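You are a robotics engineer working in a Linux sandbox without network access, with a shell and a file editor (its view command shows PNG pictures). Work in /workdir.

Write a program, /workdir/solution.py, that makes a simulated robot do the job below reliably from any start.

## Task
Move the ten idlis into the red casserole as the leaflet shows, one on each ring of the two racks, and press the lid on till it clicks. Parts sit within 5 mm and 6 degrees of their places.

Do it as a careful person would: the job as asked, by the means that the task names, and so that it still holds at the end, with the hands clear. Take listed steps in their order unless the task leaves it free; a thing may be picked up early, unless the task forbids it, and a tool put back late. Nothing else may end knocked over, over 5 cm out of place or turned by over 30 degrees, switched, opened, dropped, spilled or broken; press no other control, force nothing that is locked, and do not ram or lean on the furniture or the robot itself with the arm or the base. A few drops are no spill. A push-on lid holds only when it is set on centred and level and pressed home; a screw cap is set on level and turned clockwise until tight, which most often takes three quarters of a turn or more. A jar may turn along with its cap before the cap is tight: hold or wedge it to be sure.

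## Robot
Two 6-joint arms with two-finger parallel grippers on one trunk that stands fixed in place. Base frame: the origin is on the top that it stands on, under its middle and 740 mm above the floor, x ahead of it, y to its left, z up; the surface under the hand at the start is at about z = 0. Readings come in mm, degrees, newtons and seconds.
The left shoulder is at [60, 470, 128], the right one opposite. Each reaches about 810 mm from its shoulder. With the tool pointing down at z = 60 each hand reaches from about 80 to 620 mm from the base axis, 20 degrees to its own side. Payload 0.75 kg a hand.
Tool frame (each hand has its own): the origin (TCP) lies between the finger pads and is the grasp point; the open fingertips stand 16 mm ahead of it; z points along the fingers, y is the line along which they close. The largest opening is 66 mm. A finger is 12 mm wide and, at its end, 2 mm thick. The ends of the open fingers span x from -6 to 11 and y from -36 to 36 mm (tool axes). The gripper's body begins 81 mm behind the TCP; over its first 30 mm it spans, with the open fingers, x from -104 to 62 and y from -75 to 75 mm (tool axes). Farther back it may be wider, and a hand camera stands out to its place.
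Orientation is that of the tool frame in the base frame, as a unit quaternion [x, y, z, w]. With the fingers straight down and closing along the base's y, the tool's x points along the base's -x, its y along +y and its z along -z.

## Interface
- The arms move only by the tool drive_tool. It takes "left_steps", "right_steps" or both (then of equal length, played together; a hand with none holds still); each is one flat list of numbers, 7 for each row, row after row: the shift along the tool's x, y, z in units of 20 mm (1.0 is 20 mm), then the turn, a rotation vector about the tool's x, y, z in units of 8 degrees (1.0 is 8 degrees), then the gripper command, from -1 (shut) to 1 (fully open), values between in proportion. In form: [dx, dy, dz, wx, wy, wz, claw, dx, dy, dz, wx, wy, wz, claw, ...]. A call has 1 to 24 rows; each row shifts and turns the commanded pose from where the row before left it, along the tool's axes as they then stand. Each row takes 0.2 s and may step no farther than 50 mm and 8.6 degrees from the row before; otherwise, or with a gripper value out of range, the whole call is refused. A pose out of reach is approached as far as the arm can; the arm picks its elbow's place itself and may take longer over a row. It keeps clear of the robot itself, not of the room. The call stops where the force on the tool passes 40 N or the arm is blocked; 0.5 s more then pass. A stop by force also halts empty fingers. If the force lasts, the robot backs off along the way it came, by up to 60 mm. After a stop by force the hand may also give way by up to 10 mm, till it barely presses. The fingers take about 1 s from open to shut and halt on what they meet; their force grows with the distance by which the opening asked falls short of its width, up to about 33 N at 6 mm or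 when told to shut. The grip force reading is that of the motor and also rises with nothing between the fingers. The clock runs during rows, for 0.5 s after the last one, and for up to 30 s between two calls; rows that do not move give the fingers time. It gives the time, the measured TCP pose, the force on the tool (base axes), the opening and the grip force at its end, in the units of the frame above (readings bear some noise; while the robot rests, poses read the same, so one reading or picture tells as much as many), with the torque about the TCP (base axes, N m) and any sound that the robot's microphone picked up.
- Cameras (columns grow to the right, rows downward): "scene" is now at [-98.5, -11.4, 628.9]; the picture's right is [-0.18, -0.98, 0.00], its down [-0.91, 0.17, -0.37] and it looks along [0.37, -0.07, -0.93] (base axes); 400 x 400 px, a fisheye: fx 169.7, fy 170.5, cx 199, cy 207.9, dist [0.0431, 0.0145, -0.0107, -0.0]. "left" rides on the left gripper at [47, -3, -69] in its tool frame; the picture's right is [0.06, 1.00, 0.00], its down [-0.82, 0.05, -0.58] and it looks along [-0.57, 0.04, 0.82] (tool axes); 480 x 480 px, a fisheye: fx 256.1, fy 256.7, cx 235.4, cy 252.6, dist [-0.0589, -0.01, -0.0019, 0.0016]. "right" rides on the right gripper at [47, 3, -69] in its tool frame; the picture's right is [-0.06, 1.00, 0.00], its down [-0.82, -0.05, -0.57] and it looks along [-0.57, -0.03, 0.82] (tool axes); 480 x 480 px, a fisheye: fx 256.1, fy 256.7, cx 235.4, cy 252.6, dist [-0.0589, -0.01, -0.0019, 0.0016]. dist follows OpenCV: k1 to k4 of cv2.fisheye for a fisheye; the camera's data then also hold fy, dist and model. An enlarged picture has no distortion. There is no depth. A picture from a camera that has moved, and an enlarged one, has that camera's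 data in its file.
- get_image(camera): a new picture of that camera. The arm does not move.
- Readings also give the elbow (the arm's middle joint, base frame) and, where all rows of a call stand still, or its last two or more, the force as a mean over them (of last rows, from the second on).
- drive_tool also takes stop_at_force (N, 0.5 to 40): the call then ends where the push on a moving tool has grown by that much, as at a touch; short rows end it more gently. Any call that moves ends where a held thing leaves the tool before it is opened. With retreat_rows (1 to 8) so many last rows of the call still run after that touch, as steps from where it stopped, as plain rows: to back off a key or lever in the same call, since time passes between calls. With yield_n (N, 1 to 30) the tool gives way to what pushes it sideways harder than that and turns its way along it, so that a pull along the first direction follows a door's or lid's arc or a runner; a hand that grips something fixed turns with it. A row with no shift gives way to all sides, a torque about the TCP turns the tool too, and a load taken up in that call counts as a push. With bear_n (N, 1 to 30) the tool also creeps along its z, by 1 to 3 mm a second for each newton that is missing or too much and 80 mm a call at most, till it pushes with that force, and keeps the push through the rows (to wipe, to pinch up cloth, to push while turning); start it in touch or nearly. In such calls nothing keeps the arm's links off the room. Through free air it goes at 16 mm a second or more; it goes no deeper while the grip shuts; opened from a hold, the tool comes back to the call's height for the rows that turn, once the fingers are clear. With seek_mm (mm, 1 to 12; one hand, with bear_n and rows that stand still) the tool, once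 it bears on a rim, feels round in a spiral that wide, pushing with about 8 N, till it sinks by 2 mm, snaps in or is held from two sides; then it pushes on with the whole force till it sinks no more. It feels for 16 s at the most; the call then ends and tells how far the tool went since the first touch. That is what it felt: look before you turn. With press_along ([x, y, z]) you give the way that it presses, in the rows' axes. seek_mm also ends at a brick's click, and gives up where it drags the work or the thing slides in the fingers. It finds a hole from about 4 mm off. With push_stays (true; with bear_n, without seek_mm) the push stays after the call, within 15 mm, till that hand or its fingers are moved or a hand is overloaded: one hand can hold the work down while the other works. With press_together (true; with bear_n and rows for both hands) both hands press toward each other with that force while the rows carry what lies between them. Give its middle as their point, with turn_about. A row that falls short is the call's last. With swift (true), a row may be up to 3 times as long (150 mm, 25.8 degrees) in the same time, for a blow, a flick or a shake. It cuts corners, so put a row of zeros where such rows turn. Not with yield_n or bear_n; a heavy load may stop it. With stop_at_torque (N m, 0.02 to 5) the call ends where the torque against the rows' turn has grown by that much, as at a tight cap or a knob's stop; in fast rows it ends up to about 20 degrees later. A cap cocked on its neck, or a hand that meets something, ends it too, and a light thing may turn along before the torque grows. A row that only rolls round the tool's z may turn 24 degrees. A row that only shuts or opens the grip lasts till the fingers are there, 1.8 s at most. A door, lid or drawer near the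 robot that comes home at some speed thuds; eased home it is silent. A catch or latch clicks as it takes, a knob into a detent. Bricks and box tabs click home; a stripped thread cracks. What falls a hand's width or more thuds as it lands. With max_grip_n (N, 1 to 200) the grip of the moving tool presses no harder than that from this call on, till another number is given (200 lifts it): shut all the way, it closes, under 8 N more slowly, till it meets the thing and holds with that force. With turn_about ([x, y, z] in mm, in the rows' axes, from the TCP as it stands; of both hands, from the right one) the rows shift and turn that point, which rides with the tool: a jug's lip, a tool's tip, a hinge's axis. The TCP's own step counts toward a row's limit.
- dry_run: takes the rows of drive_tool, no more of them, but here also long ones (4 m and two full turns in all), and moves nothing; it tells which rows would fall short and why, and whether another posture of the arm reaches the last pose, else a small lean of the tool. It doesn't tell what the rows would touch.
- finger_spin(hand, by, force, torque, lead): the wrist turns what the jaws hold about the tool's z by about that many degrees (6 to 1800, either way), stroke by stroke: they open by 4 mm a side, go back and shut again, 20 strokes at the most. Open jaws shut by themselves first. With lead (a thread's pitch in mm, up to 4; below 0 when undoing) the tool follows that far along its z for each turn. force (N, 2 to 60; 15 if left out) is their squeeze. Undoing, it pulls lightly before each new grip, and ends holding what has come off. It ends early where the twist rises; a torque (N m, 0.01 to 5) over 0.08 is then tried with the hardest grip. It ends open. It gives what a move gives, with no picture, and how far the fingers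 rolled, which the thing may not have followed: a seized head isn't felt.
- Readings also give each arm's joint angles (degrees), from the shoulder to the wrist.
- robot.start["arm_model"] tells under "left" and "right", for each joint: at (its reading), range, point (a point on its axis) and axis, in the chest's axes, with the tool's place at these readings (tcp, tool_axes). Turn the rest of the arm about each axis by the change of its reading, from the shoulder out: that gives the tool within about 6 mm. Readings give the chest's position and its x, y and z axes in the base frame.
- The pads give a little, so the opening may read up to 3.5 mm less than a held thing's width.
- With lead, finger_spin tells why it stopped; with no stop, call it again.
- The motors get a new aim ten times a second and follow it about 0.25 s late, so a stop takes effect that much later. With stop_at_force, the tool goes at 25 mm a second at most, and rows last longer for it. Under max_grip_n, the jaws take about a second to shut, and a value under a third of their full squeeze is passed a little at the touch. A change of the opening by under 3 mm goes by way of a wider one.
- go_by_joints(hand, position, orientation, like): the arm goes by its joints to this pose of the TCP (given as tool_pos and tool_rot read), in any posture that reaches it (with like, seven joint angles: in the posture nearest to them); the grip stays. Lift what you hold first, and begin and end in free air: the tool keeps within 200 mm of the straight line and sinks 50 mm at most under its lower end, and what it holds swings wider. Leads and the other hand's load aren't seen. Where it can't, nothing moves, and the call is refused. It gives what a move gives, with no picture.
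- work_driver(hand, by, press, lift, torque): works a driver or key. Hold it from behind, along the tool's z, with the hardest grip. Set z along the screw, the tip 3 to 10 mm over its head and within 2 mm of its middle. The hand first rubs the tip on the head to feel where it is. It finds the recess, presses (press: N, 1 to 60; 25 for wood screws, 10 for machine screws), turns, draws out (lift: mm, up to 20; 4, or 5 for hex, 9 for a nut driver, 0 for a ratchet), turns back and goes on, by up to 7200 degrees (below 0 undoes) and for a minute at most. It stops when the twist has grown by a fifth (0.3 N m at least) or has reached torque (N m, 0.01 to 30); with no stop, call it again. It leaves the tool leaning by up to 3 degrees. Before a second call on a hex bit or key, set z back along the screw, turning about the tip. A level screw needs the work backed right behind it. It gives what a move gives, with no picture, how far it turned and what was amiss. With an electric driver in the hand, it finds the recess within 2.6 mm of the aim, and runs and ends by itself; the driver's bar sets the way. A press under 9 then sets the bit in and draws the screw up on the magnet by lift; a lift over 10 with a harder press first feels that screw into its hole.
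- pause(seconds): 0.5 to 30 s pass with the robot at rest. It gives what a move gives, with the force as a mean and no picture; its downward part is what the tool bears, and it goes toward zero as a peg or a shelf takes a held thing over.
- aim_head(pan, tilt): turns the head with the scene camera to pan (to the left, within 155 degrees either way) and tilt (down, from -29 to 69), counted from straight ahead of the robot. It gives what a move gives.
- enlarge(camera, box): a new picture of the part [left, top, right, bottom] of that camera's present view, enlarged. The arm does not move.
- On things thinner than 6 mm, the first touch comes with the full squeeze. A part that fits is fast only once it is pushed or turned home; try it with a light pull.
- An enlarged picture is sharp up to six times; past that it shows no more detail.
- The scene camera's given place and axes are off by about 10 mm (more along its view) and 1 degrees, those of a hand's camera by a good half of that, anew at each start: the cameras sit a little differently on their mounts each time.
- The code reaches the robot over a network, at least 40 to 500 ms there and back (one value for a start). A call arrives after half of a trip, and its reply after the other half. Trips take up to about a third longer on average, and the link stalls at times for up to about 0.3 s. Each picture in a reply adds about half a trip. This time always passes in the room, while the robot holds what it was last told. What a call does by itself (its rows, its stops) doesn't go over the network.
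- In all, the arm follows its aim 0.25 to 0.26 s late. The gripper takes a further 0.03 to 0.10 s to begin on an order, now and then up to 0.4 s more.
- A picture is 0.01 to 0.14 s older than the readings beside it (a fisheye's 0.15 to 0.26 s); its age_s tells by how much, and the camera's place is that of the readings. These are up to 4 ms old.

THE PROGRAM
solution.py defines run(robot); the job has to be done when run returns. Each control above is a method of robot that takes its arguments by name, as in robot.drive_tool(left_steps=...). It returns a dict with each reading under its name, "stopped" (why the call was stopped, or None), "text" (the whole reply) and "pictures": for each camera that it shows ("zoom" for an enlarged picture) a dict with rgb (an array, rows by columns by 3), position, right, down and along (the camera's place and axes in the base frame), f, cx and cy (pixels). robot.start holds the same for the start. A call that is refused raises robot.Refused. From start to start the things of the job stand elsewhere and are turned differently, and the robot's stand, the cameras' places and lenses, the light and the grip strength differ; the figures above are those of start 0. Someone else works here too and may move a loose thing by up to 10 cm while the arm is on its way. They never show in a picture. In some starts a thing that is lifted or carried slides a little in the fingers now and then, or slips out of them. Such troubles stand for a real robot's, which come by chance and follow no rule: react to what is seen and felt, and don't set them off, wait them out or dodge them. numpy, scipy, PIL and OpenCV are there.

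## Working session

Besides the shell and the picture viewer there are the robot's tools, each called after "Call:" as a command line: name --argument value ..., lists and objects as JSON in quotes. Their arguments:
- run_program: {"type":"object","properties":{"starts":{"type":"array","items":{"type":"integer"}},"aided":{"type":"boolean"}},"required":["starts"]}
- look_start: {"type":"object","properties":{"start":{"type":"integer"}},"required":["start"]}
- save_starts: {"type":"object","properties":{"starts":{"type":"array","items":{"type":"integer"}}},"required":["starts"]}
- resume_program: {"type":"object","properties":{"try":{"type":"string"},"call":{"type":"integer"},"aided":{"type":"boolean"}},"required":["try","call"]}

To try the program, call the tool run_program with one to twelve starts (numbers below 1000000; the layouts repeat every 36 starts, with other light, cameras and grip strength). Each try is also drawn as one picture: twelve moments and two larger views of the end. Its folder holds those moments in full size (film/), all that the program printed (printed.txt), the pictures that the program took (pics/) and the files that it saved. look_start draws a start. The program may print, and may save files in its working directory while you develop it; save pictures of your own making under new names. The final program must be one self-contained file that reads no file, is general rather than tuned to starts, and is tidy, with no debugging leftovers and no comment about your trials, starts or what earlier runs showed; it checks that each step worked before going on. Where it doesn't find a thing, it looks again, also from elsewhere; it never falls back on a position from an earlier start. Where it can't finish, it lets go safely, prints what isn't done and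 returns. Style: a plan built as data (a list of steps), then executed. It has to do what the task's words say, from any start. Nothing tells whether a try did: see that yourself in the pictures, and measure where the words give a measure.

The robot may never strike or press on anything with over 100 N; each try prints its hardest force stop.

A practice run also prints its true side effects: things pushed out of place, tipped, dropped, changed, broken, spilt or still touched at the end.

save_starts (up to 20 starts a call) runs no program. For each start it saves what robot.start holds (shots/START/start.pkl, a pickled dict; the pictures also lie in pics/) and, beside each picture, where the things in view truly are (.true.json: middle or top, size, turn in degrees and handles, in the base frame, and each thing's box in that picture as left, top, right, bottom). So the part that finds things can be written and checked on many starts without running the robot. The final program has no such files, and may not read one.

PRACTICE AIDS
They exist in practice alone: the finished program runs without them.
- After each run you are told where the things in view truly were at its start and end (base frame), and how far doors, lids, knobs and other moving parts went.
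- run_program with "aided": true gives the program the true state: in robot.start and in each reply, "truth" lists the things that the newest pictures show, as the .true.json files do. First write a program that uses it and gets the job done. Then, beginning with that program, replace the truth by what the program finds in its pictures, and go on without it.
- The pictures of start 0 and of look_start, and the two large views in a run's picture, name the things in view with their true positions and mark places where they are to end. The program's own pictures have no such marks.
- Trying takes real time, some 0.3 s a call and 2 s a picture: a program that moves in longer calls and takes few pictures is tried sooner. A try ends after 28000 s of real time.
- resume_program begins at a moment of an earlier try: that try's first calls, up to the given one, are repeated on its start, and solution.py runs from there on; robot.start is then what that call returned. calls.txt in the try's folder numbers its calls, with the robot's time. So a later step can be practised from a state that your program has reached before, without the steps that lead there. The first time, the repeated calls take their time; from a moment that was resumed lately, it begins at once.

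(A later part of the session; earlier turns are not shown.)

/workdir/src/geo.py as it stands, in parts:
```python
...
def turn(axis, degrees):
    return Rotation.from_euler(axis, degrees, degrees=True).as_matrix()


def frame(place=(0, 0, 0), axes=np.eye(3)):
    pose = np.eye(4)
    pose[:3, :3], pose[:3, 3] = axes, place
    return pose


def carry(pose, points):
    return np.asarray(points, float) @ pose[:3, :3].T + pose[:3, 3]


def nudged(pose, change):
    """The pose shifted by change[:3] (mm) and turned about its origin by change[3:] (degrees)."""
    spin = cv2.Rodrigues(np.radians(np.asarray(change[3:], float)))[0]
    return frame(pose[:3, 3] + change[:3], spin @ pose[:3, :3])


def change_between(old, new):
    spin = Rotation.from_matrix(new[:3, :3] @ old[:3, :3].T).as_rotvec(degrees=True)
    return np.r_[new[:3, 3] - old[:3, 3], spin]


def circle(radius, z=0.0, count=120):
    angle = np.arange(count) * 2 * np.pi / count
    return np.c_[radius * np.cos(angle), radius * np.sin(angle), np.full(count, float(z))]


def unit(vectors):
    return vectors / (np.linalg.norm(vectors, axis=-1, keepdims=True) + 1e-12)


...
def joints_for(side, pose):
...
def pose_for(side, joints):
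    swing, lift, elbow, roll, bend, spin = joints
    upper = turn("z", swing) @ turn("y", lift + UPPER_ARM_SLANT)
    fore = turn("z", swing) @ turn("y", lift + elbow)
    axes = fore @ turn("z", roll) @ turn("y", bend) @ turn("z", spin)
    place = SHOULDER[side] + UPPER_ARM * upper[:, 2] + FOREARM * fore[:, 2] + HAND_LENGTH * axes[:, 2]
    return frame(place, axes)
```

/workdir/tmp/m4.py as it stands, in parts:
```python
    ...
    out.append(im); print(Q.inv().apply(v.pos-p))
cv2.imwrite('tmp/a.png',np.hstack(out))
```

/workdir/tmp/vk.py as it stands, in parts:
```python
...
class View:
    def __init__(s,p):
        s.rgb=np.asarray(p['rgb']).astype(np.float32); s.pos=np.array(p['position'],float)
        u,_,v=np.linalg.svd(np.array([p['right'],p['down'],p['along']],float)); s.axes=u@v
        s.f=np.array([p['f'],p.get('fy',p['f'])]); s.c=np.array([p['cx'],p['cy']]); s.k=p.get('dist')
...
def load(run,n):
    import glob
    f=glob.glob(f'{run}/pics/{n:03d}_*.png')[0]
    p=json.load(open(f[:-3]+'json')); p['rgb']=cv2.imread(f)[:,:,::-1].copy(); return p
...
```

Call:
run_program --starts '[1,3,8,10]' --aided true

```text
start 1: the program ran to its end; ended at 141 s after 93 calls; force stops 0; side effects: none; picture: runs/008_start1/film.png
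truly, at the start (base frame, mm): red casserole middle [399.0, -145.0, 45.0], turned -86.0 degrees; small rack middle [291.0, -401.0, 16.0], turned -86.0 degrees; small idli middle [376.0, 105.0, 17.0], turned -90.0 degrees; small idli middle [529.0, 384.0, 12.0], turned -98.0 degrees; small idli middle [144.0, 11.0, 12.0], turned -156.0 degrees; small idli middle [161.0, 219.0, 12.0], turned 171.0 degrees; small idli middle [334.0, 47.0, 17.0], turned 178.0 degrees; large rack middle [551.0, -527.0, 16.0], turned -93.0 degrees; small idli middle [647.0, 302.0, 12.0], turned 106.0 degrees; small idli middle [406.0, 383.0, 12.0], turned 86.0 degrees; small idli middle [281.0, 310.0, 12.0], turned 122.0 degrees; small idli middle [498.0, 47.0, 12.0], turned 155.0 degrees; small idli middle [699.0, 134.0, 12.0], turned -178.0 degrees; red lid middle [281.0, -677.0, 27.0], turned -103.0 degrees; muslin-lined steamer plate middle [315.0, 105.0, 17.0], turned -90.0 degrees; muslin-lined steamer plate middle [505.0, 235.0, 17.0], turned -90.0 degrees
truly, at the end (base frame, mm): red casserole middle [399.0, -145.0, 45.0], turned -86.0 degrees; small rack middle [291.0, -401.0, 16.0], turned -86.0 degrees; small idli middle [376.0, 105.0, 17.0], turned -90.0 degrees; small idli middle [529.0, 384.0, 12.0], turned -98.0 degrees; small idli middle [144.0, 11.0, 12.0], turned -156.0 degrees; small idli middle [161.0, 219.0, 12.0], turned 171.0 degrees; small idli middle [334.0, 47.0, 17.0], turned 178.0 degrees; large rack middle [551.0, -527.0, 16.0], turned -93.0 degrees; small idli middle [647.0, 302.0, 12.0], turned 106.0 degrees; small idli middle [406.0, 383.0, 12.0], turned 86.0 degrees; small idli middle [281.0, 310.0, 12.0], turned 122.0 degrees; small idli middle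 [498.0, 47.0, 12.0], turned 155.0 degrees; small idli middle [699.0, 134.0, 12.0], turned -178.0 degrees; red lid middle [281.0, -677.0, 27.0], turned -103.0 degrees; muslin-lined steamer plate middle [505.0, 235.0, 17.0], turned -90.0 degrees; muslin-lined steamer plate middle [315.0, 105.0, 17.0], turned -90.0 degrees

start 3: the program ran to its end; ended at 108 s after 93 calls; force stops 0; side effects: none; picture: runs/008_start3/film.png
truly, at the start (base frame, mm): red casserole middle [317.0, -154.0, 45.0], turned -88.0 degrees; small rack middle [249.0, -410.0, 16.0], turned -98.0 degrees; small idli middle [427.0, 22.0, 12.0], turned -179.0 degrees; small idli middle [503.0, -105.0, 12.0], turned -55.0 degrees; small idli middle [110.0, 181.0, 12.0], turned -10.0 degrees; small idli middle [143.0, -72.0, 12.0], turned -91.0 degrees; small idli middle [334.0, 47.0, 17.0], turned 178.0 degrees; large rack middle [562.0, -500.0, 16.0], turned -92.0 degrees; small idli middle [621.0, 145.0, 12.0], turned -130.0 degrees; small idli middle [624.0, 338.0, 12.0], turned 137.0 degrees; small idli middle [281.0, 259.0, 12.0], turned 44.0 degrees; small idli middle [353.0, 379.0, 12.0], turned 43.0 degrees; small idli middle [505.0, 71.0, 12.0], turned 6.0 degrees; red lid middle [316.0, -692.0, 27.0], turned -87.0 degrees; muslin-lined steamer plate middle [315.0, 105.0, 17.0], turned -90.0 degrees; muslin-lined steamer plate middle [505.0, 235.0, 17.0], turned -90.0 degrees
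truly, at the end (base frame, mm): red casserole middle [317.0, -154.0, 45.0], turned -88.0 degrees; small rack middle [249.0, -410.0, 16.0], turned -98.0 degrees; small idli middle [427.0, 22.0, 12.0], turned -179.0 degrees; small idli middle [503.0, -105.0, 12.0], turned -55.0 degrees; small idli middle [110.0, 181.0, 12.0], turned -10.0 degrees; small idli middle [143.0, -72.0, 12.0], turned -91.0 degrees; small idli middle [334.0, 47.0, 17.0], turned 178.0 degrees; large rack middle [562.0, -500.0, 16.0], turned -92.0 degrees; small idli middle [621.0, 145.0, 12.0], turned -130.0 degrees; small idli middle [624.0, 338.0, 12.0], turned 137.0 degrees; small idli middle [281.0, 259.0, 12.0], turned 44.0 degrees; small idli middle [353.0, 379.0, 12.0], turned 43.0 degrees; small idli middle [505.0, 71.0, 12.0], turned 6.0 degrees; red lid middle [316.0, -692.0, 27.0], turned -87.0 degrees; muslin-lined steamer plate middle [315.0, 105.0, 17.0], turned -90.0 degrees; muslin-lined steamer plate middle [505.0, 235.0, 17.0], turned -90.0 degrees

start 8: the program ran to its end; ended at 126 s after 93 calls; force stops 0; side effects: none; picture: runs/008_start8/film.png
truly, at the start (base frame, mm): red casserole middle [399.0, -146.0, 45.0], turned -94.0 degrees; small rack middle [315.0, -405.0, 16.0], turned -90.0 degrees; small idli middle [498.0, 53.0, 12.0], turned -169.0 degrees; small idli middle [161.0, 200.0, 12.0], turned -82.0 degrees; small idli middle [167.0, 26.0, 12.0], turned -108.0 degrees; small idli middle [253.0, 292.0, 12.0], turned -70.0 degrees; small idli middle [334.0, 47.0, 17.0], turned 178.0 degrees; large rack middle [592.0, -545.0, 16.0], turned -162.0 degrees; small idli middle [697.0, 299.0, 12.0], turned 20.0 degrees; small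 idli middle [524.0, 292.0, 17.0], turned -48.0 degrees; small idli middle [456.0, 270.0, 17.0], turned 19.0 degrees; small idli middle [456.0, 199.0, 17.0], turned 86.0 degrees; small idli middle [723.0, 196.0, 12.0], turned 107.0 degrees; red lid middle [268.0, -658.0, 27.0], turned -83.0 degrees; muslin-lined steamer plate middle [315.0, 105.0, 17.0], turned -90.0 degrees; muslin-lined steamer plate middle [505.0, 235.0, 17.0], turned -90.0 degrees
truly, at the end (base frame, mm): red casserole middle [399.0, -146.0, 45.0], turned -94.0 degrees; small rack middle [315.0, -405.0, 16.0], turned -90.0 degrees; small idli middle [498.0, 53.0, 12.0], turned -169.0 degrees; small idli middle [161.0, 200.0, 12.0], turned -82.0 degrees; small idli middle [167.0, 26.0, 12.0], turned -108.0 degrees; small idli middle [253.0, 292.0, 12.0], turned -70.0 degrees; small idli middle [334.0, 47.0, 17.0], turned 178.0 degrees; large rack middle [592.0, -545.0, 16.0], turned -162.0 degrees; small idli middle [697.0, 299.0, 12.0], turned 20.0 degrees; small idli middle [524.0, 292.0, 17.0], turned -48.0 degrees; small idli middle [456.0, 270.0, 17.0], turned 19.0 degrees; small idli middle [456.0, 199.0, 17.0], turned 86.0 degrees; small idli middle [723.0, 196.0, 12.0], turned 107.0 degrees; red lid middle [268.0, -658.0, 27.0], turned -83.0 degrees; muslin-lined steamer plate middle [315.0, 105.0, 17.0], turned -90.0 degrees; muslin-lined steamer plate middle [505.0, 235.0, 17.0], turned -90.0 degrees

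start 10: the program ran to its end; ended at 91 s after 93 calls; force stops 0; side effects: none; picture: runs/008_start10/film.png
truly, at the start (base frame, mm): red casserole middle [343.0, -113.0, 45.0], turned -89.0 degrees; small rack middle [251.0, -363.0, 16.0], turned -95.0 degrees; small idli middle [269.0, 332.0, 12.0], turned -135.0 degrees; small idli middle [113.0, 94.0, 12.0], turned 4.0 degrees; small idli middle [71.0, 233.0, 12.0], turned -118.0 degrees; small idli middle [78.0, -93.0, 12.0], turned 62.0 degrees; small idli middle [430.0, 76.0, 12.0], turned 105.0 degrees; large rack middle [539.0, -426.0, 16.0], turned -85.0 degrees; small idli middle [391.0, 500.0, 12.0], turned -9.0 degrees; small idli middle [474.0, 342.0, 17.0], turned -48.0 degrees; small idli middle [406.0, 320.0, 17.0], turned 19.0 degrees; small idli middle [672.0, 209.0, 12.0], turned 97.0 degrees; small idli middle [474.0, 227.0, 17.0], turned 153.0 degrees; red lid middle [276.0, -621.0, 27.0], turned -90.0 degrees; muslin-lined steamer plate middle [265.0, 155.0, 17.0], turned -90.0 degrees; muslin-lined steamer plate middle [455.0, 285.0, 17.0], turned -90.0 degrees
truly, at the end (base frame, mm): red casserole middle [343.0, -113.0, 45.0], turned -89.0 degrees; small rack middle [251.0, -363.0, 16.0], turned -95.0 degrees; small idli middle [269.0, 332.0, 12.0], turned -135.0 degrees; small idli middle [113.0, 94.0, 12.0], turned 4.0 degrees; small idli middle [71.0, 233.0, 12.0], turned -118.0 degrees; small idli middle [78.0, -93.0, 12.0], turned 62.0 degrees; small idli middle [430.0, 76.0, 12.0], turned 105.0 degrees; large rack middle [539.0, -426.0, 16.0], turned -85.0 degrees; small idli middle [391.0, 500.0, 12.0], turned -9.0 degrees; small idli middle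 [474.0, 342.0, 17.0], turned -48.0 degrees; small idli middle [406.0, 320.0, 17.0], turned 19.0 degrees; small idli middle [672.0, 209.0, 12.0], turned 97.0 degrees; small idli middle [474.0, 227.0, 17.0], turned 153.0 degrees; red lid middle [276.0, -621.0, 27.0], turned -90.0 degrees; muslin-lined steamer plate middle [265.0, 155.0, 17.0], turned -90.0 degrees; muslin-lined steamer plate middle [455.0, 285.0, 17.0], turned -90.0 degrees
```

```bash
cd /workdir; ls runs
```

```text
003_start1
004_start0
005_start0
006_start0
007_start0
008_start1
008_start10
008_start3
008_start8
```

```bash
cd /workdir; cat > src/view.py <<'E'


# ---------------------------------------------------------------- pictures

class View:
    """A picture with its lens and the camera's pose (right, down, along) in the base frame."""

    def __init__(self, picture):
        self.rgb = np.asarray(picture["rgb"], np.float32)
        self.grey = np.log(self.rgb.mean(axis=2) + 8)
        self.red = (self.rgb[..., 0] - self.rgb[..., 1]) / (self.rgb[..., 0] + self.rgb[..., 1] + 16)
        axes = np.array([picture["right"], picture["down"], picture["along"]], float).T
        self.pose = frame(picture["position"], Rotation.from_matrix(axes).as_matrix())
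        self.focal = np.array([picture["f"], picture.get("fy", picture["f"])])
        self.middle = np.array([picture["cx"], picture["cy"]])
        self.lens = np.asarray(picture["dist"], float) if "dist" in picture else None

    @property
    def eye(self):
        return self.pose[:3, 3]

    def spread(self, angle):
        return 1 + np.polyval(np.r_[self.lens[::-1], 0], angle**2)

    def project(self, points):
        local = (np.asarray(points, float) - self.eye) @ self.pose[:3, :3]
        if self.lens is None:
            return local[..., :2] / np.maximum(local[..., 2:], 1e-3) * self.focal + self.middle
        aside = np.hypot(local[..., 0], local[..., 1]) + 1e-9
        angle = np.minimum(np.arctan2(aside, local[..., 2]), 1.5)
        return local[..., :2] * (angle * self.spread(angle) / aside)[..., None] * self.focal + self.middle

    def rays(self, pixels):
        flat = (np.asarray(pixels, float) - self.middle) / self.focal
        depth = np.ones(flat.shape[:-1] + (1,))
        if self.lens is not None:
            bent = np.linalg.norm(flat, axis=-1, keepdims=True) + 1e-9
            angle = bent
            for _ in range(10):
                angle = bent / self.spread(np.minimum(angle, 1.5))
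            flat, depth = flat * np.sin(angle) / bent, np.cos(angle)
        return unit(np.concatenate([flat, depth], axis=-1)) @ self.pose[:3, :3].T

    def on_level(self, pixels, z):
        rays = self.rays(pixels)
        return self.eye + rays * ((z - self.eye[2]) / rays[..., 2:])

    def read(self, layer, pixels, outside=np.nan):
        pixels = np.asarray(pixels, np.float32)
        return cv2.remap(layer, pixels[..., 0], pixels[..., 1], cv2.INTER_LINEAR,
                         borderMode=cv2.BORDER_CONSTANT, borderValue=[float(outside)] * 4)

    def flat_pixels(self, pose, half, step):
        """Where a square grid in the pose's xy plane lies in the picture (rows along y), and its scale."""
        scale = np.arange(-half, half + step / 2, step)
        x, y = np.meshgrid(scale, scale)
        return self.project(carry(pose, np.dstack([x, y, np.zeros_like(x)]))), scale


def solve_pose(view, pose, model, pixels, across, prior, slack, noise):
    """The pose that brings model points to their pixels, measured along `across`, held near the prior."""
    def misses(change):
        moved = nudged(pose, change)
        miss = ((view.project(carry(moved, model)) - pixels) * across).sum(axis=1) / noise
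        softened = np.sign(miss) * np.sqrt(4 * np.log1p(miss**2 / 4))
        return np.r_[softened, change_between(prior, moved) / slack]

    return nudged(pose, optimize.least_squares(misses, np.zeros(6), diff_step=None, max_nfev=15).x)


# ---------------------------------------------------------------- racks

RING_SPREAD = 63.0
RINGS = circle(RING_SPREAD, count=5)
RING_HOLES = np.vstack([circle(7, count=5), circle(15, count=10), circle(23, count=15)])
HOLES = (RINGS[:, None] + RING_HOLES).reshape(-1, 3)


def find_holes(view, pose, half):
    """Small dark spots in the pose's plane, as points of that plane."""
    step = 0.5
    pixels, scale = view.flat_pixels(pose, half, step)
    grey = view.read(view.grey, pixels, outside=0)
    fine = cv2.GaussianBlur(grey, (0, 0), 0.7 / step)
    around = cv2.morphologyEx(fine, cv2.MORPH_CLOSE, cv2.getStructuringElement(cv2.MORPH_ELLIPSE, (11, 11)))
    bend = cv2.GaussianBlur(grey, (0, 0), 1.1 / step)
    xx, yy, xy = (cv2.Sobel(bend, cv2.CV_32F, *order) for order in ((2, 0), (0, 2), (1, 1)))
    spot = (xx + yy) / 2 - np.hypot((xx - yy) / 2, xy)
    peaks = (spot == cv2.dilate(spot, np.ones((9, 9)))) & (spot > 0.012) & (around - fine > 0.08) & (around > 3.6)
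    peaks[[0, -1]] = peaks[:, [0, -1]] = False
    row, column = np.nonzero(peaks)

    def between(before, after):
        return (after - before) / (2 * (2 * bend_peak - before - after) + 1e-9)

    bend_peak = spot[row, column]
    x = scale[column] + step * between(spot[row, column - 1], spot[row, column + 1])
    y = scale[row] + step * between(spot[row - 1, column], spot[row + 1, column])
    return np.c_[x, y, np.zeros_like(x)]


def guess_holes(holes, half, reach):
    """Lays the pattern of five rings over the spots; gives where each of its holes should be."""
    size = 2 * int(half) + 1
    votes = np.histogram2d(holes[:, 1], holes[:, 0], size, [[-size / 2, size / 2]] * 2)[0].astype(np.float32)
    radius = np.hypot(*np.mgrid[-28:29, -28:29])
    bands = [sum(np.exp(-(radius - r * grow)**2 / 2) for r in (7, 15, 23)) for grow in (0.94, 1.0, 1.06)]
    ring = np.max([cv2.filter2D(votes, -1, (band - 0.45 * (radius < 28)).astype(np.float32)) for band in bands], 0)
    near = cv2.dilate(np.maximum(ring, 0)**2, np.ones((9, 9)))
    allowed = np.hypot(*(np.mgrid[:size, :size] - size // 2)) <= reach
    best = (-1,)
    for yaw in range(-36, 36, 3):
        middles = RINGS @ turn("z", yaw).T
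        total = sum(np.roll(near, (-round(y), -round(x)), (0, 1)) for x, y, _ in middles)
        total = cv2.GaussianBlur(total, (0, 0), 2.5) * allowed
        row, column = np.unravel_index(total.argmax(), total.shape)
        best = max(best, (total[row, column], yaw, column, row))
    _, yaw, column, row = best
    middles = RINGS @ turn("z", yaw).T + [column, row, 0]
    for middle in middles:
        left, top = np.clip(np.round(middle[:2]).astype(int) - 7, 0, size - 15)
        patch = ring[top:top + 15, left:left + 15]
        if patch.max() > 4:
            middle[:2] = np.add([left, top], np.unravel_index(patch.argmax(), patch.shape)[::-1])
    guess = (middles[:, None] + RING_HOLES @ turn("z", yaw).T).reshape(-1, 3) - [size // 2, size // 2, 0]
    return frame([column - size // 2, row - size // 2, 0], turn("z", yaw)), guess


def fit_rack(view, prior, slack, reach=0):
    """The pose of a rack's top face from its holes, and how many of them show on each ring.

    With reach the rack is sought that far around the prior and at any turn; else it is followed."""
    half = 100 + reach
    spots = find_holes(view, prior, half)
    if len(spots) < 6:
        return prior, np.zeros(5, int)
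    shift, guess = guess_holes(spots, half, reach) if reach else (np.eye(4), HOLES)
    pose = prior @ shift
    anchor = pose if reach else prior
    tree, pixels = spatial.cKDTree(spots), view.project(carry(prior, spots))
    for gate, noise in ((3.5, 1.5), (2.5, 0.7), (1.5, 0.4), (1.2, None)):
        distance, nearest = tree.query(guess)
        hit = distance < gate
        if noise is None or hit.sum() < 6:
            break
        pose = solve_pose(view, pose, np.repeat(HOLES[hit], 2, 0), np.repeat(pixels[nearest[hit]], 2, 0),
                          np.tile(np.eye(2), (hit.sum(), 1)), anchor, slack, noise)
        rays = (carry(pose, HOLES) - view.eye) @ prior[:3, :3]
        eye = (view.eye - prior[:3, 3]) @ prior[:3, :3]
        guess = eye - rays * eye[2] / rays[:, 2:]
    return pose, hit.reshape(5, -1).sum(axis=1)
E
cat > tmp/an1.py <<'E'
exec(open('src/geo.py').read()+open('src/view.py').read())
import pickle,time
np.set_printoptions(suppress=True,linewidth=200,precision=1)
for s in (1,3,8,10):
    L=pickle.load(open(f'runs/008_start{s}/log.pkl','rb')); out=[]
    print('start',s)
    for e in L:
        if e['kind']!='pic': continue
        v=View(e['pic']); t=e['true']; true=frame([*t['centre'][:2],3],turn('z',t['yaw']+90))
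        t0=time.time()
        pose,n=fit_rack(v,frame([*t['centre'][:2],3]),np.array([30,30,15,6,6,20.]),reach=40)
        k=round((change_between(true,pose)[5])/72); pose=pose@frame(axes=turn('z',-72*k))
        toolt=true@np.linalg.inv(pose)@e['meas']   # true tool if mount exact
        d=np.linalg.inv(e['meas'])@toolt
        out.append((e['meas'],v.pose,true,pose,n,e['cmd']))
        if s in (1,3): print(joints_for('right',e['meas']),n,change_between(np.eye(4),d),round(time.time()-t0,2))
    pickle.dump(out,open(f'tmp/fit{s}.pkl','wb'))
E
python3 tmp/an1.py; cat runs/008_start*/printed.txt | cut -c1-300 | head
```

```text
start 1
[  7.9 -29.6 130.2   5.   75.1 -50.9] [30 30 30 30 30] [ 6.6 -5.4 -1.1  3.   2.  -5.1] 0.39
[  8.1 -26.4 137.6   5.3  65.  -51.5] [28 30 25 30 30] [ 6.2 -4.6 -1.   2.8  1.9 -5.7] 0.33
[  8.2 -25.2 136.9   5.4  64.9 -51.6] [28 30 25 30 30] [ 6.2 -4.7 -0.7  2.9  1.9 -5.7] 0.29
[  9.8 -25.2 136.    5.3  65.7 -49.9] [28 30 28 30 30] [ 5.8 -4.8 -0.7  2.9  1.8 -5.7] 0.3
[ 12.1 -25.4 137.3   5.2  64.5 -47.6] [25 30 30 30 30] [ 5.6 -4.5 -0.8  3.   1.7 -5.7] 0.3
[ 12.7 -17.6 125.7   4.7  71.4 -73.7] [30 30 27 30 30] [ 6.5 -3.5 -1.   2.   3.1 -5.3] 0.29
[ 19.7 -24.  127.8   0.4  75.1  26. ] [30 30 30 30 30] [ 0.4 -3.8 -1.   2.3 -3.1 -5.1] 0.28
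[ 16.7 -19.8 124.7   5.2  69.  -35.9] [30 30 30 30 30] [ 4.3 -4.5 -0.8  3.3  0.9 -5.4] 0.29
[ 16.7 -16.  130.7   5.8  58.2 -37. ] [30 30 30 27 30] [ 3.8 -3.3 -1.   3.   0.8 -6.1] 0.28
[ 16.9 -15.1 130.7   5.7  57.9 -36.8] [30 30 30 27 30] [ 3.8 -3.2 -0.9  3.   0.8 -6.1] 0.29
[ 18.  -15.3 131.    5.7  57.8 -35.6] [30 30 30 26 30] [ 3.5 -3.5 -0.7  3.   0.8 -6.1] 0.3
[ 18.2 -16.5 131.    5.6  58.9 -35.3] [30 30 30 27 30] [ 3.6 -3.4 -0.9  3.   0.8 -6.1] 0.31
[  10.2  -17.6  123.4    5.7   79.1 -137.9] [30 30 30 30 30] [ 7.2  0.3 -0.4 -2.6  3.6 -4.8] 0.28
[ 16.5 -21.1 126.   -5.3  69.9  50.2] [30 30 30 30 30] [ 0.6 -1.3 -2.6  0.8 -3.9 -5.4] 0.2
[ 22.2 -13.1 118.1 -11.7  85.4 132.3] [30 30 30 30 28] [ 4.5  2.8 -3.  -4.5 -2.1 -4.3] 0.22
[ 22.5  -9.7 123.9 -12.   76.1 134.7] [30 30 30 30 30] [ 5.1  2.8 -2.9 -4.4 -1.8 -4.9] 0.26
[ 22.5  -9.6 125.9 -12.1  74.7 135. ] [30 28 30 30 30] [ 5.1  3.  -3.1 -4.4 -1.8 -5. ] 0.21
[ 23.4  -9.5 126.  -12.1  74.4 136. ] [30 30 30 30 30] [ 5.5  3.  -3.  -4.4 -1.7 -5.1] 0.27
[ 23.7  -9.6 127.8 -12.1  73.4 136.5] [30 27 30 30 30] [ 5.5  3.1 -2.9 -4.4 -1.7 -5.1] 0.23
[ 26.  -15.2 124.5  -8.1  78.8 134.4] [30 30 30 18 28] [ 4.8  2.9 -2.2 -4.3 -1.9 -4.8] 0.22
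[  14.7  -21.   124.2    5.8   82.3 -135.6] [30 30 30 30 30] [ 8.   0.2 -0.4 -2.5  3.7 -4.6] 0.24
[ 21.3 -33.3 136.3  -7.3  59.1  25.3] [30 30 30 30 30] [ 0.8 -1.6 -2.8  1.6 -2.9 -6. ] 0.3
[ 21.4 -30.  143.8  -8.6  47.9  27.3] [30 30 30 30 30] [ 1.3 -0.1 -3.   1.1 -2.7 -6.6] 0.31
[ 22.6 -27.2 143.2  -9.4  46.9  29.4] [30 30 30 30 30] [ 1.2  0.2 -2.8  1.  -2.7 -6.7] 0.18
[ 22.4 -26.6 142.6  -9.5  47.   29. ] [30 30 30 30 30] [ 1.2  0.2 -2.9  1.  -2.7 -6.7] 0.21
[ 21.7 -26.3 141.6  -9.1  47.   28.1] [30 30 27 30 30] [ 1.4  0.5 -3.   1.  -2.7 -6.7] 0.22
[  4.2 -29.2 131.7  19.9  73.4 -80.7] [30 30 30 30 30] [ 9.9 -1.9  0.7  1.2  3.5 -5.1] 0.22
[  19.8  -16.9  119.5    0.9   77.3 -137.1] [30 30 30 27 30] [ 7.1 -0.9 -1.  -2.3  3.5 -4.9] 0.25
[  2.4  19.9  80.7 -19.6  64.4  57.6] [30 30 26 30 30] [ 4.   2.4 -7.4 -0.3 -3.9 -6. ] 0.27
[  2.4  22.8  86.  -21.2  56.9  60.8] [30 30 26 30 30] [ 4.4  3.2 -7.2 -0.7 -3.7 -6.5] 0.24
[  3.   22.8  86.3 -21.3  57.4  61.3] [30 30 29 30 30] [ 4.5  3.2 -7.3 -0.6 -3.8 -6.5] 0.22
[  3.   22.8  87.3 -21.3  57.2  61.4] [30 30 30 30 30] [ 4.5  3.4 -7.  -0.7 -3.8 -6.5] 0.3
[  2.4  22.8  86.1 -21.1  57.9  60.3] [30 30 26 30 30] [ 4.3  3.  -7.  -0.6 -3.8 -6.4] 0.3
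[-10.7  23.8  70.9   4.4  76.  -18.3] [30 30 30 30 30] [ 4.5 -1.2 -2.6  3.6 -0.3 -5.5] 0.29
[ -5.2  10.1 100.2   1.6  47.   -0.7] [30 30 30 30 30] [ 4.1  0.7 -4.   2.  -1.5 -7.1] 0.29
[-4.2 21.5 79.2 -5.3 64.2 22.8] [30 30 27 30 30] [ 3.9  0.2 -4.7  2.  -2.8 -6.2] 0.29
[-4.1 24.3 83.4 -5.4 56.8 23.8] [30 30 20 30 30] [ 4.   1.2 -4.6  1.7 -2.7 -6.6] 0.27
[-3.2 24.3 85.1 -5.8 55.7 24.8] [30 30 24 30 30] [ 3.9  1.5 -4.4  1.6 -2.8 -6.7] 0.24
[-3.5 24.3 86.7 -5.8 55.2 24.7] [30 30 27 30 30] [ 3.9  1.4 -4.4  1.7 -2.8 -6.7] 0.21
[-3.3 24.3 86.8 -5.9 55.  24.9] [30 30 28 30 30] [ 3.8  1.1 -4.4  1.6 -2.8 -6.7] 0.24
[-3.4 21.6 75.7 -6.8 70.2 30.1] [30 30 30 30 30] [ 3.7 -0.3 -5.   1.7 -3.3 -5.8] 0.3
[-2.7 18.7 86.1 -6.  59.5 22.3] [30 30 30 30 30] [ 3.8  0.7 -4.6  1.8 -2.7 -6.4] 0.3
start 3
[  6.8 -38.9 136.1   4.8  78.9 -52.6] [30 30 30 30 30] [ 0.3  6.2 -1.5 -1.4 -2.6 -0.1] 0.32
[  7.2 -36.  144.    5.2  68.1 -53.1] [25 30 30 30 30] [ 0.4  6.4 -1.2 -1.3 -2.4  0.4] 0.29
[  7.6 -34.6 143.3   5.   68.  -52.9] [26 30 30 30 30] [ 0.7  6.2 -1.3 -1.3 -2.5  0.4] 0.3
[  9.7 -34.5 142.3   5.1  68.8 -50.7] [28 30 30 30 30] [ 0.8  6.6 -1.2 -1.4 -2.4  0.4] 0.26
[ 12.1 -35.4 143.8   5.   68.  -48.2] [27 30 30 30 30] [ 0.7  6.6 -1.6 -1.5 -2.4  0.4] 0.23
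[ 13.1 -26.4 132.7   4.2  73.  -74.3] [30 30 30 30 30] [ 0.2  4.6 -1.1 -0.2 -3.1  0.2] 0.26
[ 21.9 -32.6 133.8   0.2  78.   27.6] [30 30 30 30 30] [ 7.8  8.2 -1.9 -3.   1.4 -0.1] 0.26
[ 17.2 -28.  131.2   5.3  71.  -36.4] [30 30 30 30 30] [ 2.4  7.  -2.  -2.1 -2.1  0.3] 0.28
[ 17.3 -24.5 137.5   5.6  60.3 -37. ] [30 30 30 27 30] [ 2.5  6.5 -1.7 -1.8 -1.9  0.8] 0.24
[ 17.9 -23.5 137.6   5.7  59.4 -36.9] [30 30 30 23 30] [ 2.7  6.6 -1.6 -1.8 -1.9  0.8] 0.18
[ 19.2 -23.9 138.    5.6  59.4 -35.4] [30 30 30 23 30] [ 2.8  6.4 -1.9 -1.9 -1.9  0.8] 0.18
[ 19.6 -24.9 138.    5.6  60.7 -35. ] [30 30 30 26 30] [ 2.5  6.7 -1.8 -1.9 -1.9  0.8] 0.18
[   9.6  -25.5  129.8    5.5   81.  -139. ] [30 30 30 30 30] [ 2.1 -1.  -1.4  3.  -1.7 -0.3] 0.2
[ 17.6 -29.7 132.4  -5.3  72.5  50.1] [30 30 30 27 30] [ 9.4  6.  -1.2 -2.1  2.4  0.2] 0.19
[ 24.4 -20.6 125.1 -11.5  86.7 133.2] [30 30 30 26  6] [ 9.  -1.6 -0.   2.3  3.  -0.5] 0.22
[ 24.2 -17.  131.2 -11.8  76.6 135.3] [30 30 30 27  0] [ 8.9 -1.5 -0.6  2.5  3.  -0.2] 0.3
[ 24.5 -17.1 133.4 -11.9  75.4 136. ] [30 30 30 30 10] [ 8.8 -1.7  0.1  2.4  2.8  0. ] 0.3
[ 25.7 -17.1 133.8 -12.   74.8 137.4] [30 30 30 29  2] [ 8.8 -1.7  0.1  2.5  2.8  0. ] 0.3
[ 26.2 -17.5 135.5 -12.   74.1 138. ] [30 30 30 30 17] [ 9.1 -1.8 -0.1  2.6  2.7  0.1] 0.3
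[ 29.4 -24.  131.7  -7.8  80.5 136.5] [30 30 30 15 11] [ 8.8 -1.8 -0.4  2.5  2.8 -0.1] 0.31
[  15.6  -29.4  130.4    5.6   84.5 -135.3] [30 30 30 30 30] [ 1.6 -0.8 -1.   2.9 -2.  -0.5] 0.27
[ 24.3 -42.9 141.6  -8.   64.   27.2] [30 30 30 30 30] [ 8.8  7.4 -1.8 -2.5  1.1  0.7] 0.19
[ 23.9 -40.2 149.6  -8.8  52.7  28.4] [30 30 30 30 30] [ 8.5  6.6 -1.  -2.2  1.   1.2] 0.21
[ 25.4 -37.1 149.2  -9.8  51.3  31. ] [30 30 30 30 30] [ 8.4  6.4 -1.2 -2.2  1.1  1.3] 0.19
[ 24.8 -36.3 148.5  -9.6  51.   30.2] [30 30 30 30 30] [ 8.2  6.3 -1.3 -2.2  1.1  1.3] 0.21
[ 23.9 -35.8 147.6  -9.2  51.   29. ] [30 30 30 30 30] [ 8.2  6.3 -1.1 -2.2  1.   1.3] 0.29
[  2.6 -38.2 137.   19.4  77.7 -81.7] [30 30 30 30 30] [-0.4  2.6 -2.7  0.3 -3.   0.1] 0.3
[  21.8  -24.8  126.2    0.8   78.6 -136.2] [30 29  5 27  2] [ 0.7 -0.1 -1.1  2.9 -1.7 -0.1] 0.24
[  5.6  22.2  77.3 -19.7  66.   57. ] [30 30 30 18 30] [ 6.9  0.5  1.3 -1.3  2.5  1. ] 0.26
[  5.6  24.7  83.3 -21.3  58.   60.4] [30 30 30 28 30] [ 6.6 -0.1  1.4 -1.   2.4  1.3] 0.2
[  6.1  24.7  83.8 -21.3  58.4  60.6] [30 30 30 30 29] [ 6.6  0.2  1.5 -1.   2.4  1.3] 0.17
[  6.2  24.6  84.8 -21.5  58.3  61.1] [30 30 30 30 29] [ 6.7  0.4  1.5 -1.   2.5  1.3] 0.19
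[  5.4  24.5  83.3 -21.2  58.7  59.9] [30 30 30 29 30] [ 7.   0.1  1.6 -1.   2.4  1.3] 0.2
[ -7.3  25.2  69.    4.2  76.3 -18.1] [30 30 30 30 30] [ 5.7  2.4 -1.9 -2.4 -1.1  0.4] 0.19
[-1.7 12.4 97.3  1.2 48.  -0.2] [30 30 30 30 30] [ 5.7  1.1 -1.8 -1.8 -0.1  1.7] 0.32
[-1.  23.7 76.  -5.5 65.2 22.9] [30 30 30 30 30] [ 6.   1.4 -0.6 -2.3  1.   1. ] 0.31
[-0.7 26.3 80.6 -6.  58.1 24.2] [30 30 26 29 30] [ 5.5  1.2 -0.5 -2.1  1.   1.3] 0.26
[ 0.1 26.3 82.3 -6.4 57.1 25.2] [30 30 28 30 28] [ 5.5  1.  -0.5 -2.   1.1  1.3] 0.29
[-0.1 26.2 83.9 -6.5 56.5 25.2] [30 30 30 30 23] [ 5.6  1.4 -0.3 -2.   1.   1.4] 0.29
[ 0.3 26.1 84.  -6.5 56.4 25.6] [30 30 30 30 21] [ 5.6  1.3 -0.5 -2.1  1.1  1.4] 0.29
[ 0.3 23.9 72.8 -7.3 71.  30.8] [30 30 30 30 30] [ 5.7  2.1 -0.2 -2.4  1.4  0.7] 0.24
[ 0.8 20.7 83.3 -6.4 60.3 22.6] [30 30 30 30 30] [ 6.2  1.5 -0.7 -2.2  0.9  1.2] 0.19
start 8
start 10
```

```bash
cd /workdir; cat > tmp/an2.py <<'E'
exec(open('src/geo.py').read()+open('src/view.py').read())
import pickle,time
np.set_printoptions(suppress=True,linewidth=200,precision=2)
def gravity(q):
    a=np.radians(q[1]+11.3); b=np.radians(q[1]+q[2]); 
    c=pose_for('right',np.r_[0,q[1:]])[0,2]
    return np.array([0,np.sin(a)*.6+.35*np.sin(b)+.05*c,np.sin(b),0,c,0])
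for s in (1,3,8,10):
    O=pickle.load(open(f'tmp/fit{s}.pkl','rb'))
    Q=[joints_for('right',o[0]) for o in O]
    for mode in ('off','off+grav','off+gain','off+grav+gain'):
        def res(x):
            out=[]
            for o,q in zip(O,Q):
                meas,cam,true,pose,n,cmd=o
                dq=x[:6].copy()
                if 'grav' in mode: dq+=x[18:24]*gravity(q)
                if 'gain' in mode: dq+=x[24:30]*(q-[20,0,100,0,70,0])/100
                tool=pose_for('right',q+dq)@nudged(np.eye(4),x[6:12])
                ob=tool@np.linalg.inv(meas)@pose
                j=12 if true[0,3]<450 else 15
                tr=nudged(true,[x[j],x[j+1],0,0,0,x[j+2]])
                out.append(change_between(tr,ob)*[1,1,1,3,3,3])
            return np.r_[np.ravel(out),x[:6]/10,x[6:9]/15,x[9:12]/2,x[12:18]/.3,x[18:]/5]
        o=optimize.least_squares(res,np.zeros(30)); r=o.fun[:6*len(O)].reshape(-1,6)/[1,1,1,3,3,3]
        print(s,mode,'rms',r.std(0),'off',o.x[:6],'mount',o.x[6:12],o.x[18:24] if 'grav' in mode else '',o.x[24:] if 'gain' in mode else '')
for s in (1,3,8,10):
    L=[e for e in pickle.load(open(f'runs/008_start{s}/log.pkl','rb')) if e['kind']=='go']
    qc=np.array([joints_for('right',e['cmd']) for e in L]); qm=np.array([joints_for('right',e['meas']) for e in L])
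    lag=(qc-qm)[1:]; d=np.diff(qm,axis=0)
    print(s)
    for j in range(6):
        p=d[:,j]>1; m=d[:,j]<-1
        print('  j',j,'+',lag[p,j].mean().round(2),lag[p,j].std().round(2),'-',lag[m,j].mean().round(2),lag[m,j].std().round(2))
    if s==8:
        for a,b,c in list(zip(d,lag,qm[1:]))[:30]: print(c.round(0),a.round(1),b)
E
python3 tmp/an2.py
```

```text
1 off rms [0.44 0.66 0.31 0.1  0.09 0.05] off [ 1.58 -0.44  0.99 -3.81 -1.91 -2.58] mount [ 4.24 -1.4  -3.89 -0.27 -0.19 -0.1 ]  
1 off+grav rms [0.31 0.69 0.33 0.09 0.11 0.04] off [ 1.62 -0.68  0.29 -3.83 -1.86 -2.58] mount [ 4.17 -1.52 -3.28 -0.3  -0.2  -0.1 ] [0.   0.26 0.75 0.   0.34 0.  ] 
1 off+gain rms [0.27 0.38 0.35 0.11 0.12 0.11] off [ 2.17 -0.66  0.95 -3.9  -1.58 -2.47] mount [ 4.18 -1.47 -1.93 -0.32 -0.22 -0.1 ]  [ 2.62 -0.17 -0.62  0.23 -0.68  0.16]
1 off+grav+gain rms [0.23 0.38 0.23 0.11 0.12 0.11] off [ 2.16  0.52  1.29 -3.91 -1.71 -2.46] mount [ 4.01 -1.47 -2.44 -0.32 -0.22 -0.1 ] [-0.   -2.54 -0.3  -0.    0.55 -0.  ] [ 2.58  2.41 -0.61  0.24  0.05  0.18]
3 off rms [0.32 0.3  0.25 0.11 0.06 0.07] off [-1.35 -0.05  0.4   3.28 -0.61 -1.68] mount [ 5.33  3.5  -2.68  0.11  0.17 -0.07]  
3 off+grav rms [0.23 0.29 0.23 0.1  0.06 0.07] off [-1.34 -0.28 -0.15  3.27 -0.52 -1.67] mount [ 5.42  3.46 -2.18  0.1   0.19 -0.07] [ 0.    0.26  0.59  0.   -0.13  0.  ] 
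3 off+gain rms [0.23 0.3  0.2  0.11 0.07 0.06] off [-1.39 -0.17  0.38  3.26 -0.47 -1.7 ] mount [ 5.41  3.51 -1.96  0.09  0.16 -0.07]  [-0.21  0.23 -0.05 -0.48  0.17 -0.  ]
3 off+grav+gain rms [0.18 0.28 0.21 0.1  0.07 0.06] off [-1.38 -0.14  0.24  3.26 -0.51 -1.71] mount [ 5.29  3.49 -2.06  0.09  0.13 -0.07] [ 0.   -0.05  0.15  0.    0.34 -0.  ] [-0.2   0.34  0.03 -0.65  0.46 -0.  ]
8 off rms [0.3  0.23 0.29 0.05 0.05 0.02] off [ 0.18  0.28 -0.51 -0.21  0.8  -2.85] mount [-9.8  -0.86 13.54 -0.02  0.13 -0.11]  
8 off+grav rms [0.16 0.2  0.17 0.05 0.07 0.03] off [ 0.17  0.61 -0.63 -0.2   0.66 -2.85] mount [-10.    -0.83  12.6   -0.     0.09  -0.11] [-0.   -0.34  0.14 -0.    0.22  0.  ] 
8 off+gain rms [0.19 0.16 0.19 0.05 0.07 0.02] off [ 0.04  0.46 -0.49 -0.19  0.68 -2.9 ] mount [-9.96 -0.77 12.6  -0.    0.08 -0.12]  [-0.54 -0.44 -0.11 -0.29 -0.25 -0.01]
8 off+grav+gain rms [0.15 0.14 0.18 0.05 0.07 0.02] off [ 0.04  0.66 -0.42 -0.19  0.62 -2.9 ] mount [-10.11  -0.8   12.36  -0.     0.05  -0.12] [ 0.   -0.41 -0.07 -0.    0.47 -0.  ] [-0.55  0.05  0.01 -0.45  0.28 -0.  ]
10 off rms [0.52 0.49 0.72 0.12 0.1  0.1 ] off [-1.55 -0.31  1.25  3.97 -2.26 -0.31] mount [-9.39 -1.62 -1.38 -0.33 -0.39 -0.01]  
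10 off+grav rms [0.34 0.44 0.43 0.09 0.13 0.07] off [-1.53 -1.03  0.63  3.94 -1.9  -0.26] mount [-8.97 -1.74  0.57 -0.36 -0.31 -0.01] [-0.    0.85  0.62  0.   -0.43  0.  ] 
10 off+gain rms [0.25 0.36 0.38 0.1  0.14 0.09] off [-1.43 -0.65  1.16  3.9  -1.9  -0.19] mount [-9.09 -1.81  0.54 -0.36 -0.28 -0.01]  [1.09 1.34 0.42 0.19 0.87 0.11]
10 off+grav+gain rms [0.19 0.33 0.4  0.1  0.15 0.08] off [-1.42 -0.56  0.75  3.9  -1.94 -0.2 ] mount [-9.26 -1.84  0.42 -0.36 -0.32 -0.01] [ 0.   -0.19  0.43 -0.    0.43 -0.  ] [ 1.09  1.66  0.55 -0.04  1.2   0.11]
1
  j 0 + 0.51 0.12 - 0.25 0.23
  j 1 + 0.54 0.31 - -0.34 0.5
  j 2 + 0.13 0.25 - -0.84 0.31
  j 3 + -0.89 0.32 - -1.25 0.36
  j 4 + 0.5 0.23 - 0.04 0.24
  j 5 + 0.83 0.26 - 0.45 0.27
3
  j 0 + 0.29 0.15 - 0.25 0.16
  j 1 + 0.25 0.23 - -0.52 0.58
  j 2 + 0.26 0.17 - -0.66 0.24
  j 3 + -0.68 0.18 - -0.93 0.26
  j 4 + 0.41 0.22 - -0.07 0.26
  j 5 + 0.49 0.27 - 0.22 0.16
8
  j 0 + 0.41 0.15 - 0.24 0.16
  j 1 + 0.51 0.26 - -0.4 0.66
  j 2 + 0.31 0.26 - -0.75 0.17
  j 3 + -0.75 0.27 - -1.08 0.28
  j 4 + 0.13 0.21 - -0.27 0.2
  j 5 + 0.77 0.32 - 0.32 0.26
[  6. -25. 127.   5.  74. -51.] [ -8.8   2.9   2.1   4.4   0.2 -51.1] [ 0.6   0.81 -0.   -0.78  0.26  0.77]
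[  6. -22. 134.   5.  63. -51.] [  0.1   3.5   7.3   0.2 -10.4  -0.7] [ 0.48  0.55  0.2  -0.62 -0.1   0.55]
[  6. -21. 134.   5.  63. -51.] [ 0.1  1.2 -0.4  0.1  0.  -0. ] [ 0.58  0.41 -0.99 -0.73  0.44  0.87]
[  8. -21. 133.   5.  64. -49.] [ 1.8 -0.  -1.  -0.   0.9  2. ] [ 0.47  0.35 -0.95 -0.83  0.46  0.69]
[ 10. -21. 134.   5.  63. -47.] [ 1.9 -0.2  1.  -0.1 -1.   1.9] [ 0.32 -0.27  0.23 -0.81 -0.07  0.51]
[  6. -24. 128.   5.  74. -50.] [-3.6 -3.7 -5.6 -0.1 10.2 -2.8] [ 0.2  -0.09 -1.18 -0.77  0.51  0.41]
[ 11. -13. 122.   4.  71. -73.] [  4.7  11.1  -6.6  -0.7  -2.5 -22.8] [ 0.4   0.57 -0.8  -0.76 -0.08  0.23]
[ 17. -19. 124.   1.  75.  25.] [ 6.  -6.1  2.6 -3.8  3.7 98.6] [ 0.48 -0.26  0.05 -0.8   0.28  0.97]
[ 15. -15. 120.   5.  69. -36.] [ -2.3   4.3  -3.7   4.7  -5.9 -61.3] [ 0.02  0.45 -0.61 -0.6  -0.17  0.21]
[ 15. -12. 126.   6.  59. -36.] [  0.    3.5   5.7   0.4 -10.1  -0.6] [ 0.01  0.49  0.5  -0.53 -0.37 -0.15]
[ 15. -11. 126.   6.  58. -36.] [ 0.4  0.7  0.1  0.1 -0.5  0.2] [ 0.13  0.5   0.05 -0.62 -0.3   0.14]
[ 16. -11. 127.   6.  58. -35.] [ 0.9 -0.   0.4  0.1  0.   0.9] [ 0.25 -0.38  0.48 -0.82 -0.34  0.37]
[ 16. -12. 127.   6.  59. -35.] [ 0.  -1.   0.  -0.   0.8  0.1] [ 0.36 -0.51  0.22 -0.87  0.15  0.53]
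[ 14. -15. 120.   5.  69. -36.] [-1.6 -2.5 -6.2 -0.3  9.5 -0.7] [ 0.27 -0.25 -0.61 -0.78  0.01  0.29]
[   8.  -13.  119.    6.   79. -137.] [  -6.     1.4   -1.3    0.2   10.3 -101.4] [ 0.06  0.53 -0.75 -0.56  0.4   0.11]
[ 14. -16. 122.  -5.  70.  50.] [  5.7  -3.4   2.9 -10.9  -9.4 187.6] [ 0.73 -0.15  0.06 -1.03  0.03  0.75]
[ 20.  -9. 113. -12.  86. 132.] [ 5.7  8.  -8.6 -6.8 16.4 81.6] [ 0.26  0.6  -0.61 -0.51  0.33  0.66]
[ 20.  -5. 119. -12.  77. 135.] [ 0.1  3.4  5.5  0.  -9.   2.6] [ 0.2   0.49  0.5  -0.85 -0.29  0.22]
[ 20.  -5. 121. -12.  76. 135.] [-0.  -0.   2.2 -0.1 -1.3  0.1] [ 0.2  -0.35  0.45 -0.85 -0.23  0.37]
[ 21.  -5. 121. -12.  75. 136.] [ 0.7  0.   0.3 -0.  -0.7  0.9] [ 0.37  0.19  0.42 -0.71 -0.19  0.48]
[ 21.  -5. 123. -12.  74. 136.] [ 0.2 -0.2  1.9 -0.  -1.   0.6] [ 0.41 -0.48  0.53 -0.7  -0.23  0.38]
[ 20.  -7. 113. -12.  86. 133.] [ -0.6  -2.1 -10.    0.3  12.3  -3.4] [-0.09 -0.46 -0.53 -0.7   0.08 -0.19]
[ 23. -11. 121.  -8.  79. 134.] [ 2.9 -4.   7.6  3.5 -7.6  0.9] [ 0.37 -0.22  0.23 -0.39 -0.14  0.55]
[  12.  -17.  120.    6.   82. -136.] [ -10.6   -5.2   -0.7   14.1    3.4 -269.3] [ 0.22 -0.19 -0.43 -0.45  0.2   0.32]
[ 18. -28. 133.  -7.  58.  25.] [  5.9 -11.5  12.6 -13.2 -24.  160.5] [ 0.67 -0.1   0.36 -1.09 -0.33  1.13]
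[ 18. -25. 140.  -9.  47.  27.] [  0.    3.1   7.6  -1.3 -11.4   1.9] [ 0.63  0.85  0.1  -1.2  -0.15  1.49]
[ 19. -23. 140.  -9.  46.  29.] [ 1.   2.  -0.7 -0.6 -0.4  1.9] [ 0.79  1.02 -0.77 -1.21 -0.17  1.17]
[ 19. -22. 139.  -9.  46.  29.] [ 0.   0.8 -0.7 -0.  -0.1  0. ] [ 0.39  1.01 -0.8  -1.05 -0.2   0.68]
[ 19. -22. 138.  -9.  46.  28.] [-0.6  0.6 -1.2  0.3  0.1 -1.2] [ 0.28  0.85 -0.75 -0.98  0.27  0.82]
[ 19. -29. 134.  -8.  58.  25.] [-0.  -7.2 -3.8  1.3 11.7 -2.1] [ 0.31  0.67 -0.84 -0.8  -0.26  0.63]
10
  j 0 + 0.39 0.24 - 0.13 0.21
  j 1 + 0.58 0.28 - -0.17 0.63
  j 2 + 0.13 0.22 - -0.82 0.26
  j 3 + -0.55 0.34 - -0.92 0.39
  j 4 + 0.39 0.3 - -0.1 0.34
  j 5 + 0.49 0.27 - 0.27 0.25
```

```bash
cd /workdir; cat > tmp/an3.py <<'E'
exec(open('src/geo.py').read()+open('src/view.py').read())
import pickle
np.set_printoptions(suppress=True,linewidth=200,precision=2)
M={1:[4.1,-1.47,-2.9,-.3,-.2,-.1],3:[5.35,3.48,-2.2,.1,.17,-.07],8:[-10,-.82,12.7,0,.09,-.11],10:[-9.1,-1.75,.3,-.36,-.31,-.01]}
rows=[];D={}
for s in M:
    L=[e for e in pickle.load(open(f'runs/008_start{s}/log.pkl','rb')) if e['kind']=='pic']
    V=[View(e['pic']) for e in L]
    mounts=np.array([change_between(np.eye(4),np.linalg.inv(e['meas'])@v.pose) for e,v in zip(L,V)])
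    print(s,mounts.mean(0),mounts.std(0))
    v=V[0]; v.pose=nudged(np.eye(4),M[s])@nudged(np.eye(4),mounts.mean(0))
    mean=np.mean([x.rgb for x in V],0); D[s]=(mean,v.pose,L[0]['pic'])
    im=cv2.resize(np.clip(mean*1.6,0,255).astype(np.uint8)[190:310,100:400,::-1],None,fx=5,fy=5,interpolation=cv2.INTER_CUBIC)
    for x in (-6,2.5,11):
        for y in (-33,33):
            u=v.project([x,y,16]); cv2.circle(im,tuple(((u-[100,190]+.5)*5-.5).round().astype(int)),3,(0,0,255),-1)
    rows.append(im[60:420])
cv2.imwrite('tmp/a.png',np.vstack(rows)); pickle.dump(D,open('tmp/fing.pkl','wb'))
E
python3 tmp/an3.py
```

```text
1 [ 47.03   2.98 -68.66 -26.89 -28.52  90.13] [0.32 0.33 0.3  0.07 0.07 0.07]
3 [ 46.83   2.59 -68.61 -26.82 -28.56  90.26] [0.36 0.35 0.21 0.08 0.07 0.06]
8 [ 47.11   2.75 -68.69 -26.84 -28.51  90.19] [0.3  0.28 0.21 0.07 0.06 0.05]
10 [ 47.1    2.63 -68.75 -26.86 -28.57  90.24] [0.36 0.34 0.15 0.06 0.06 0.05]
```

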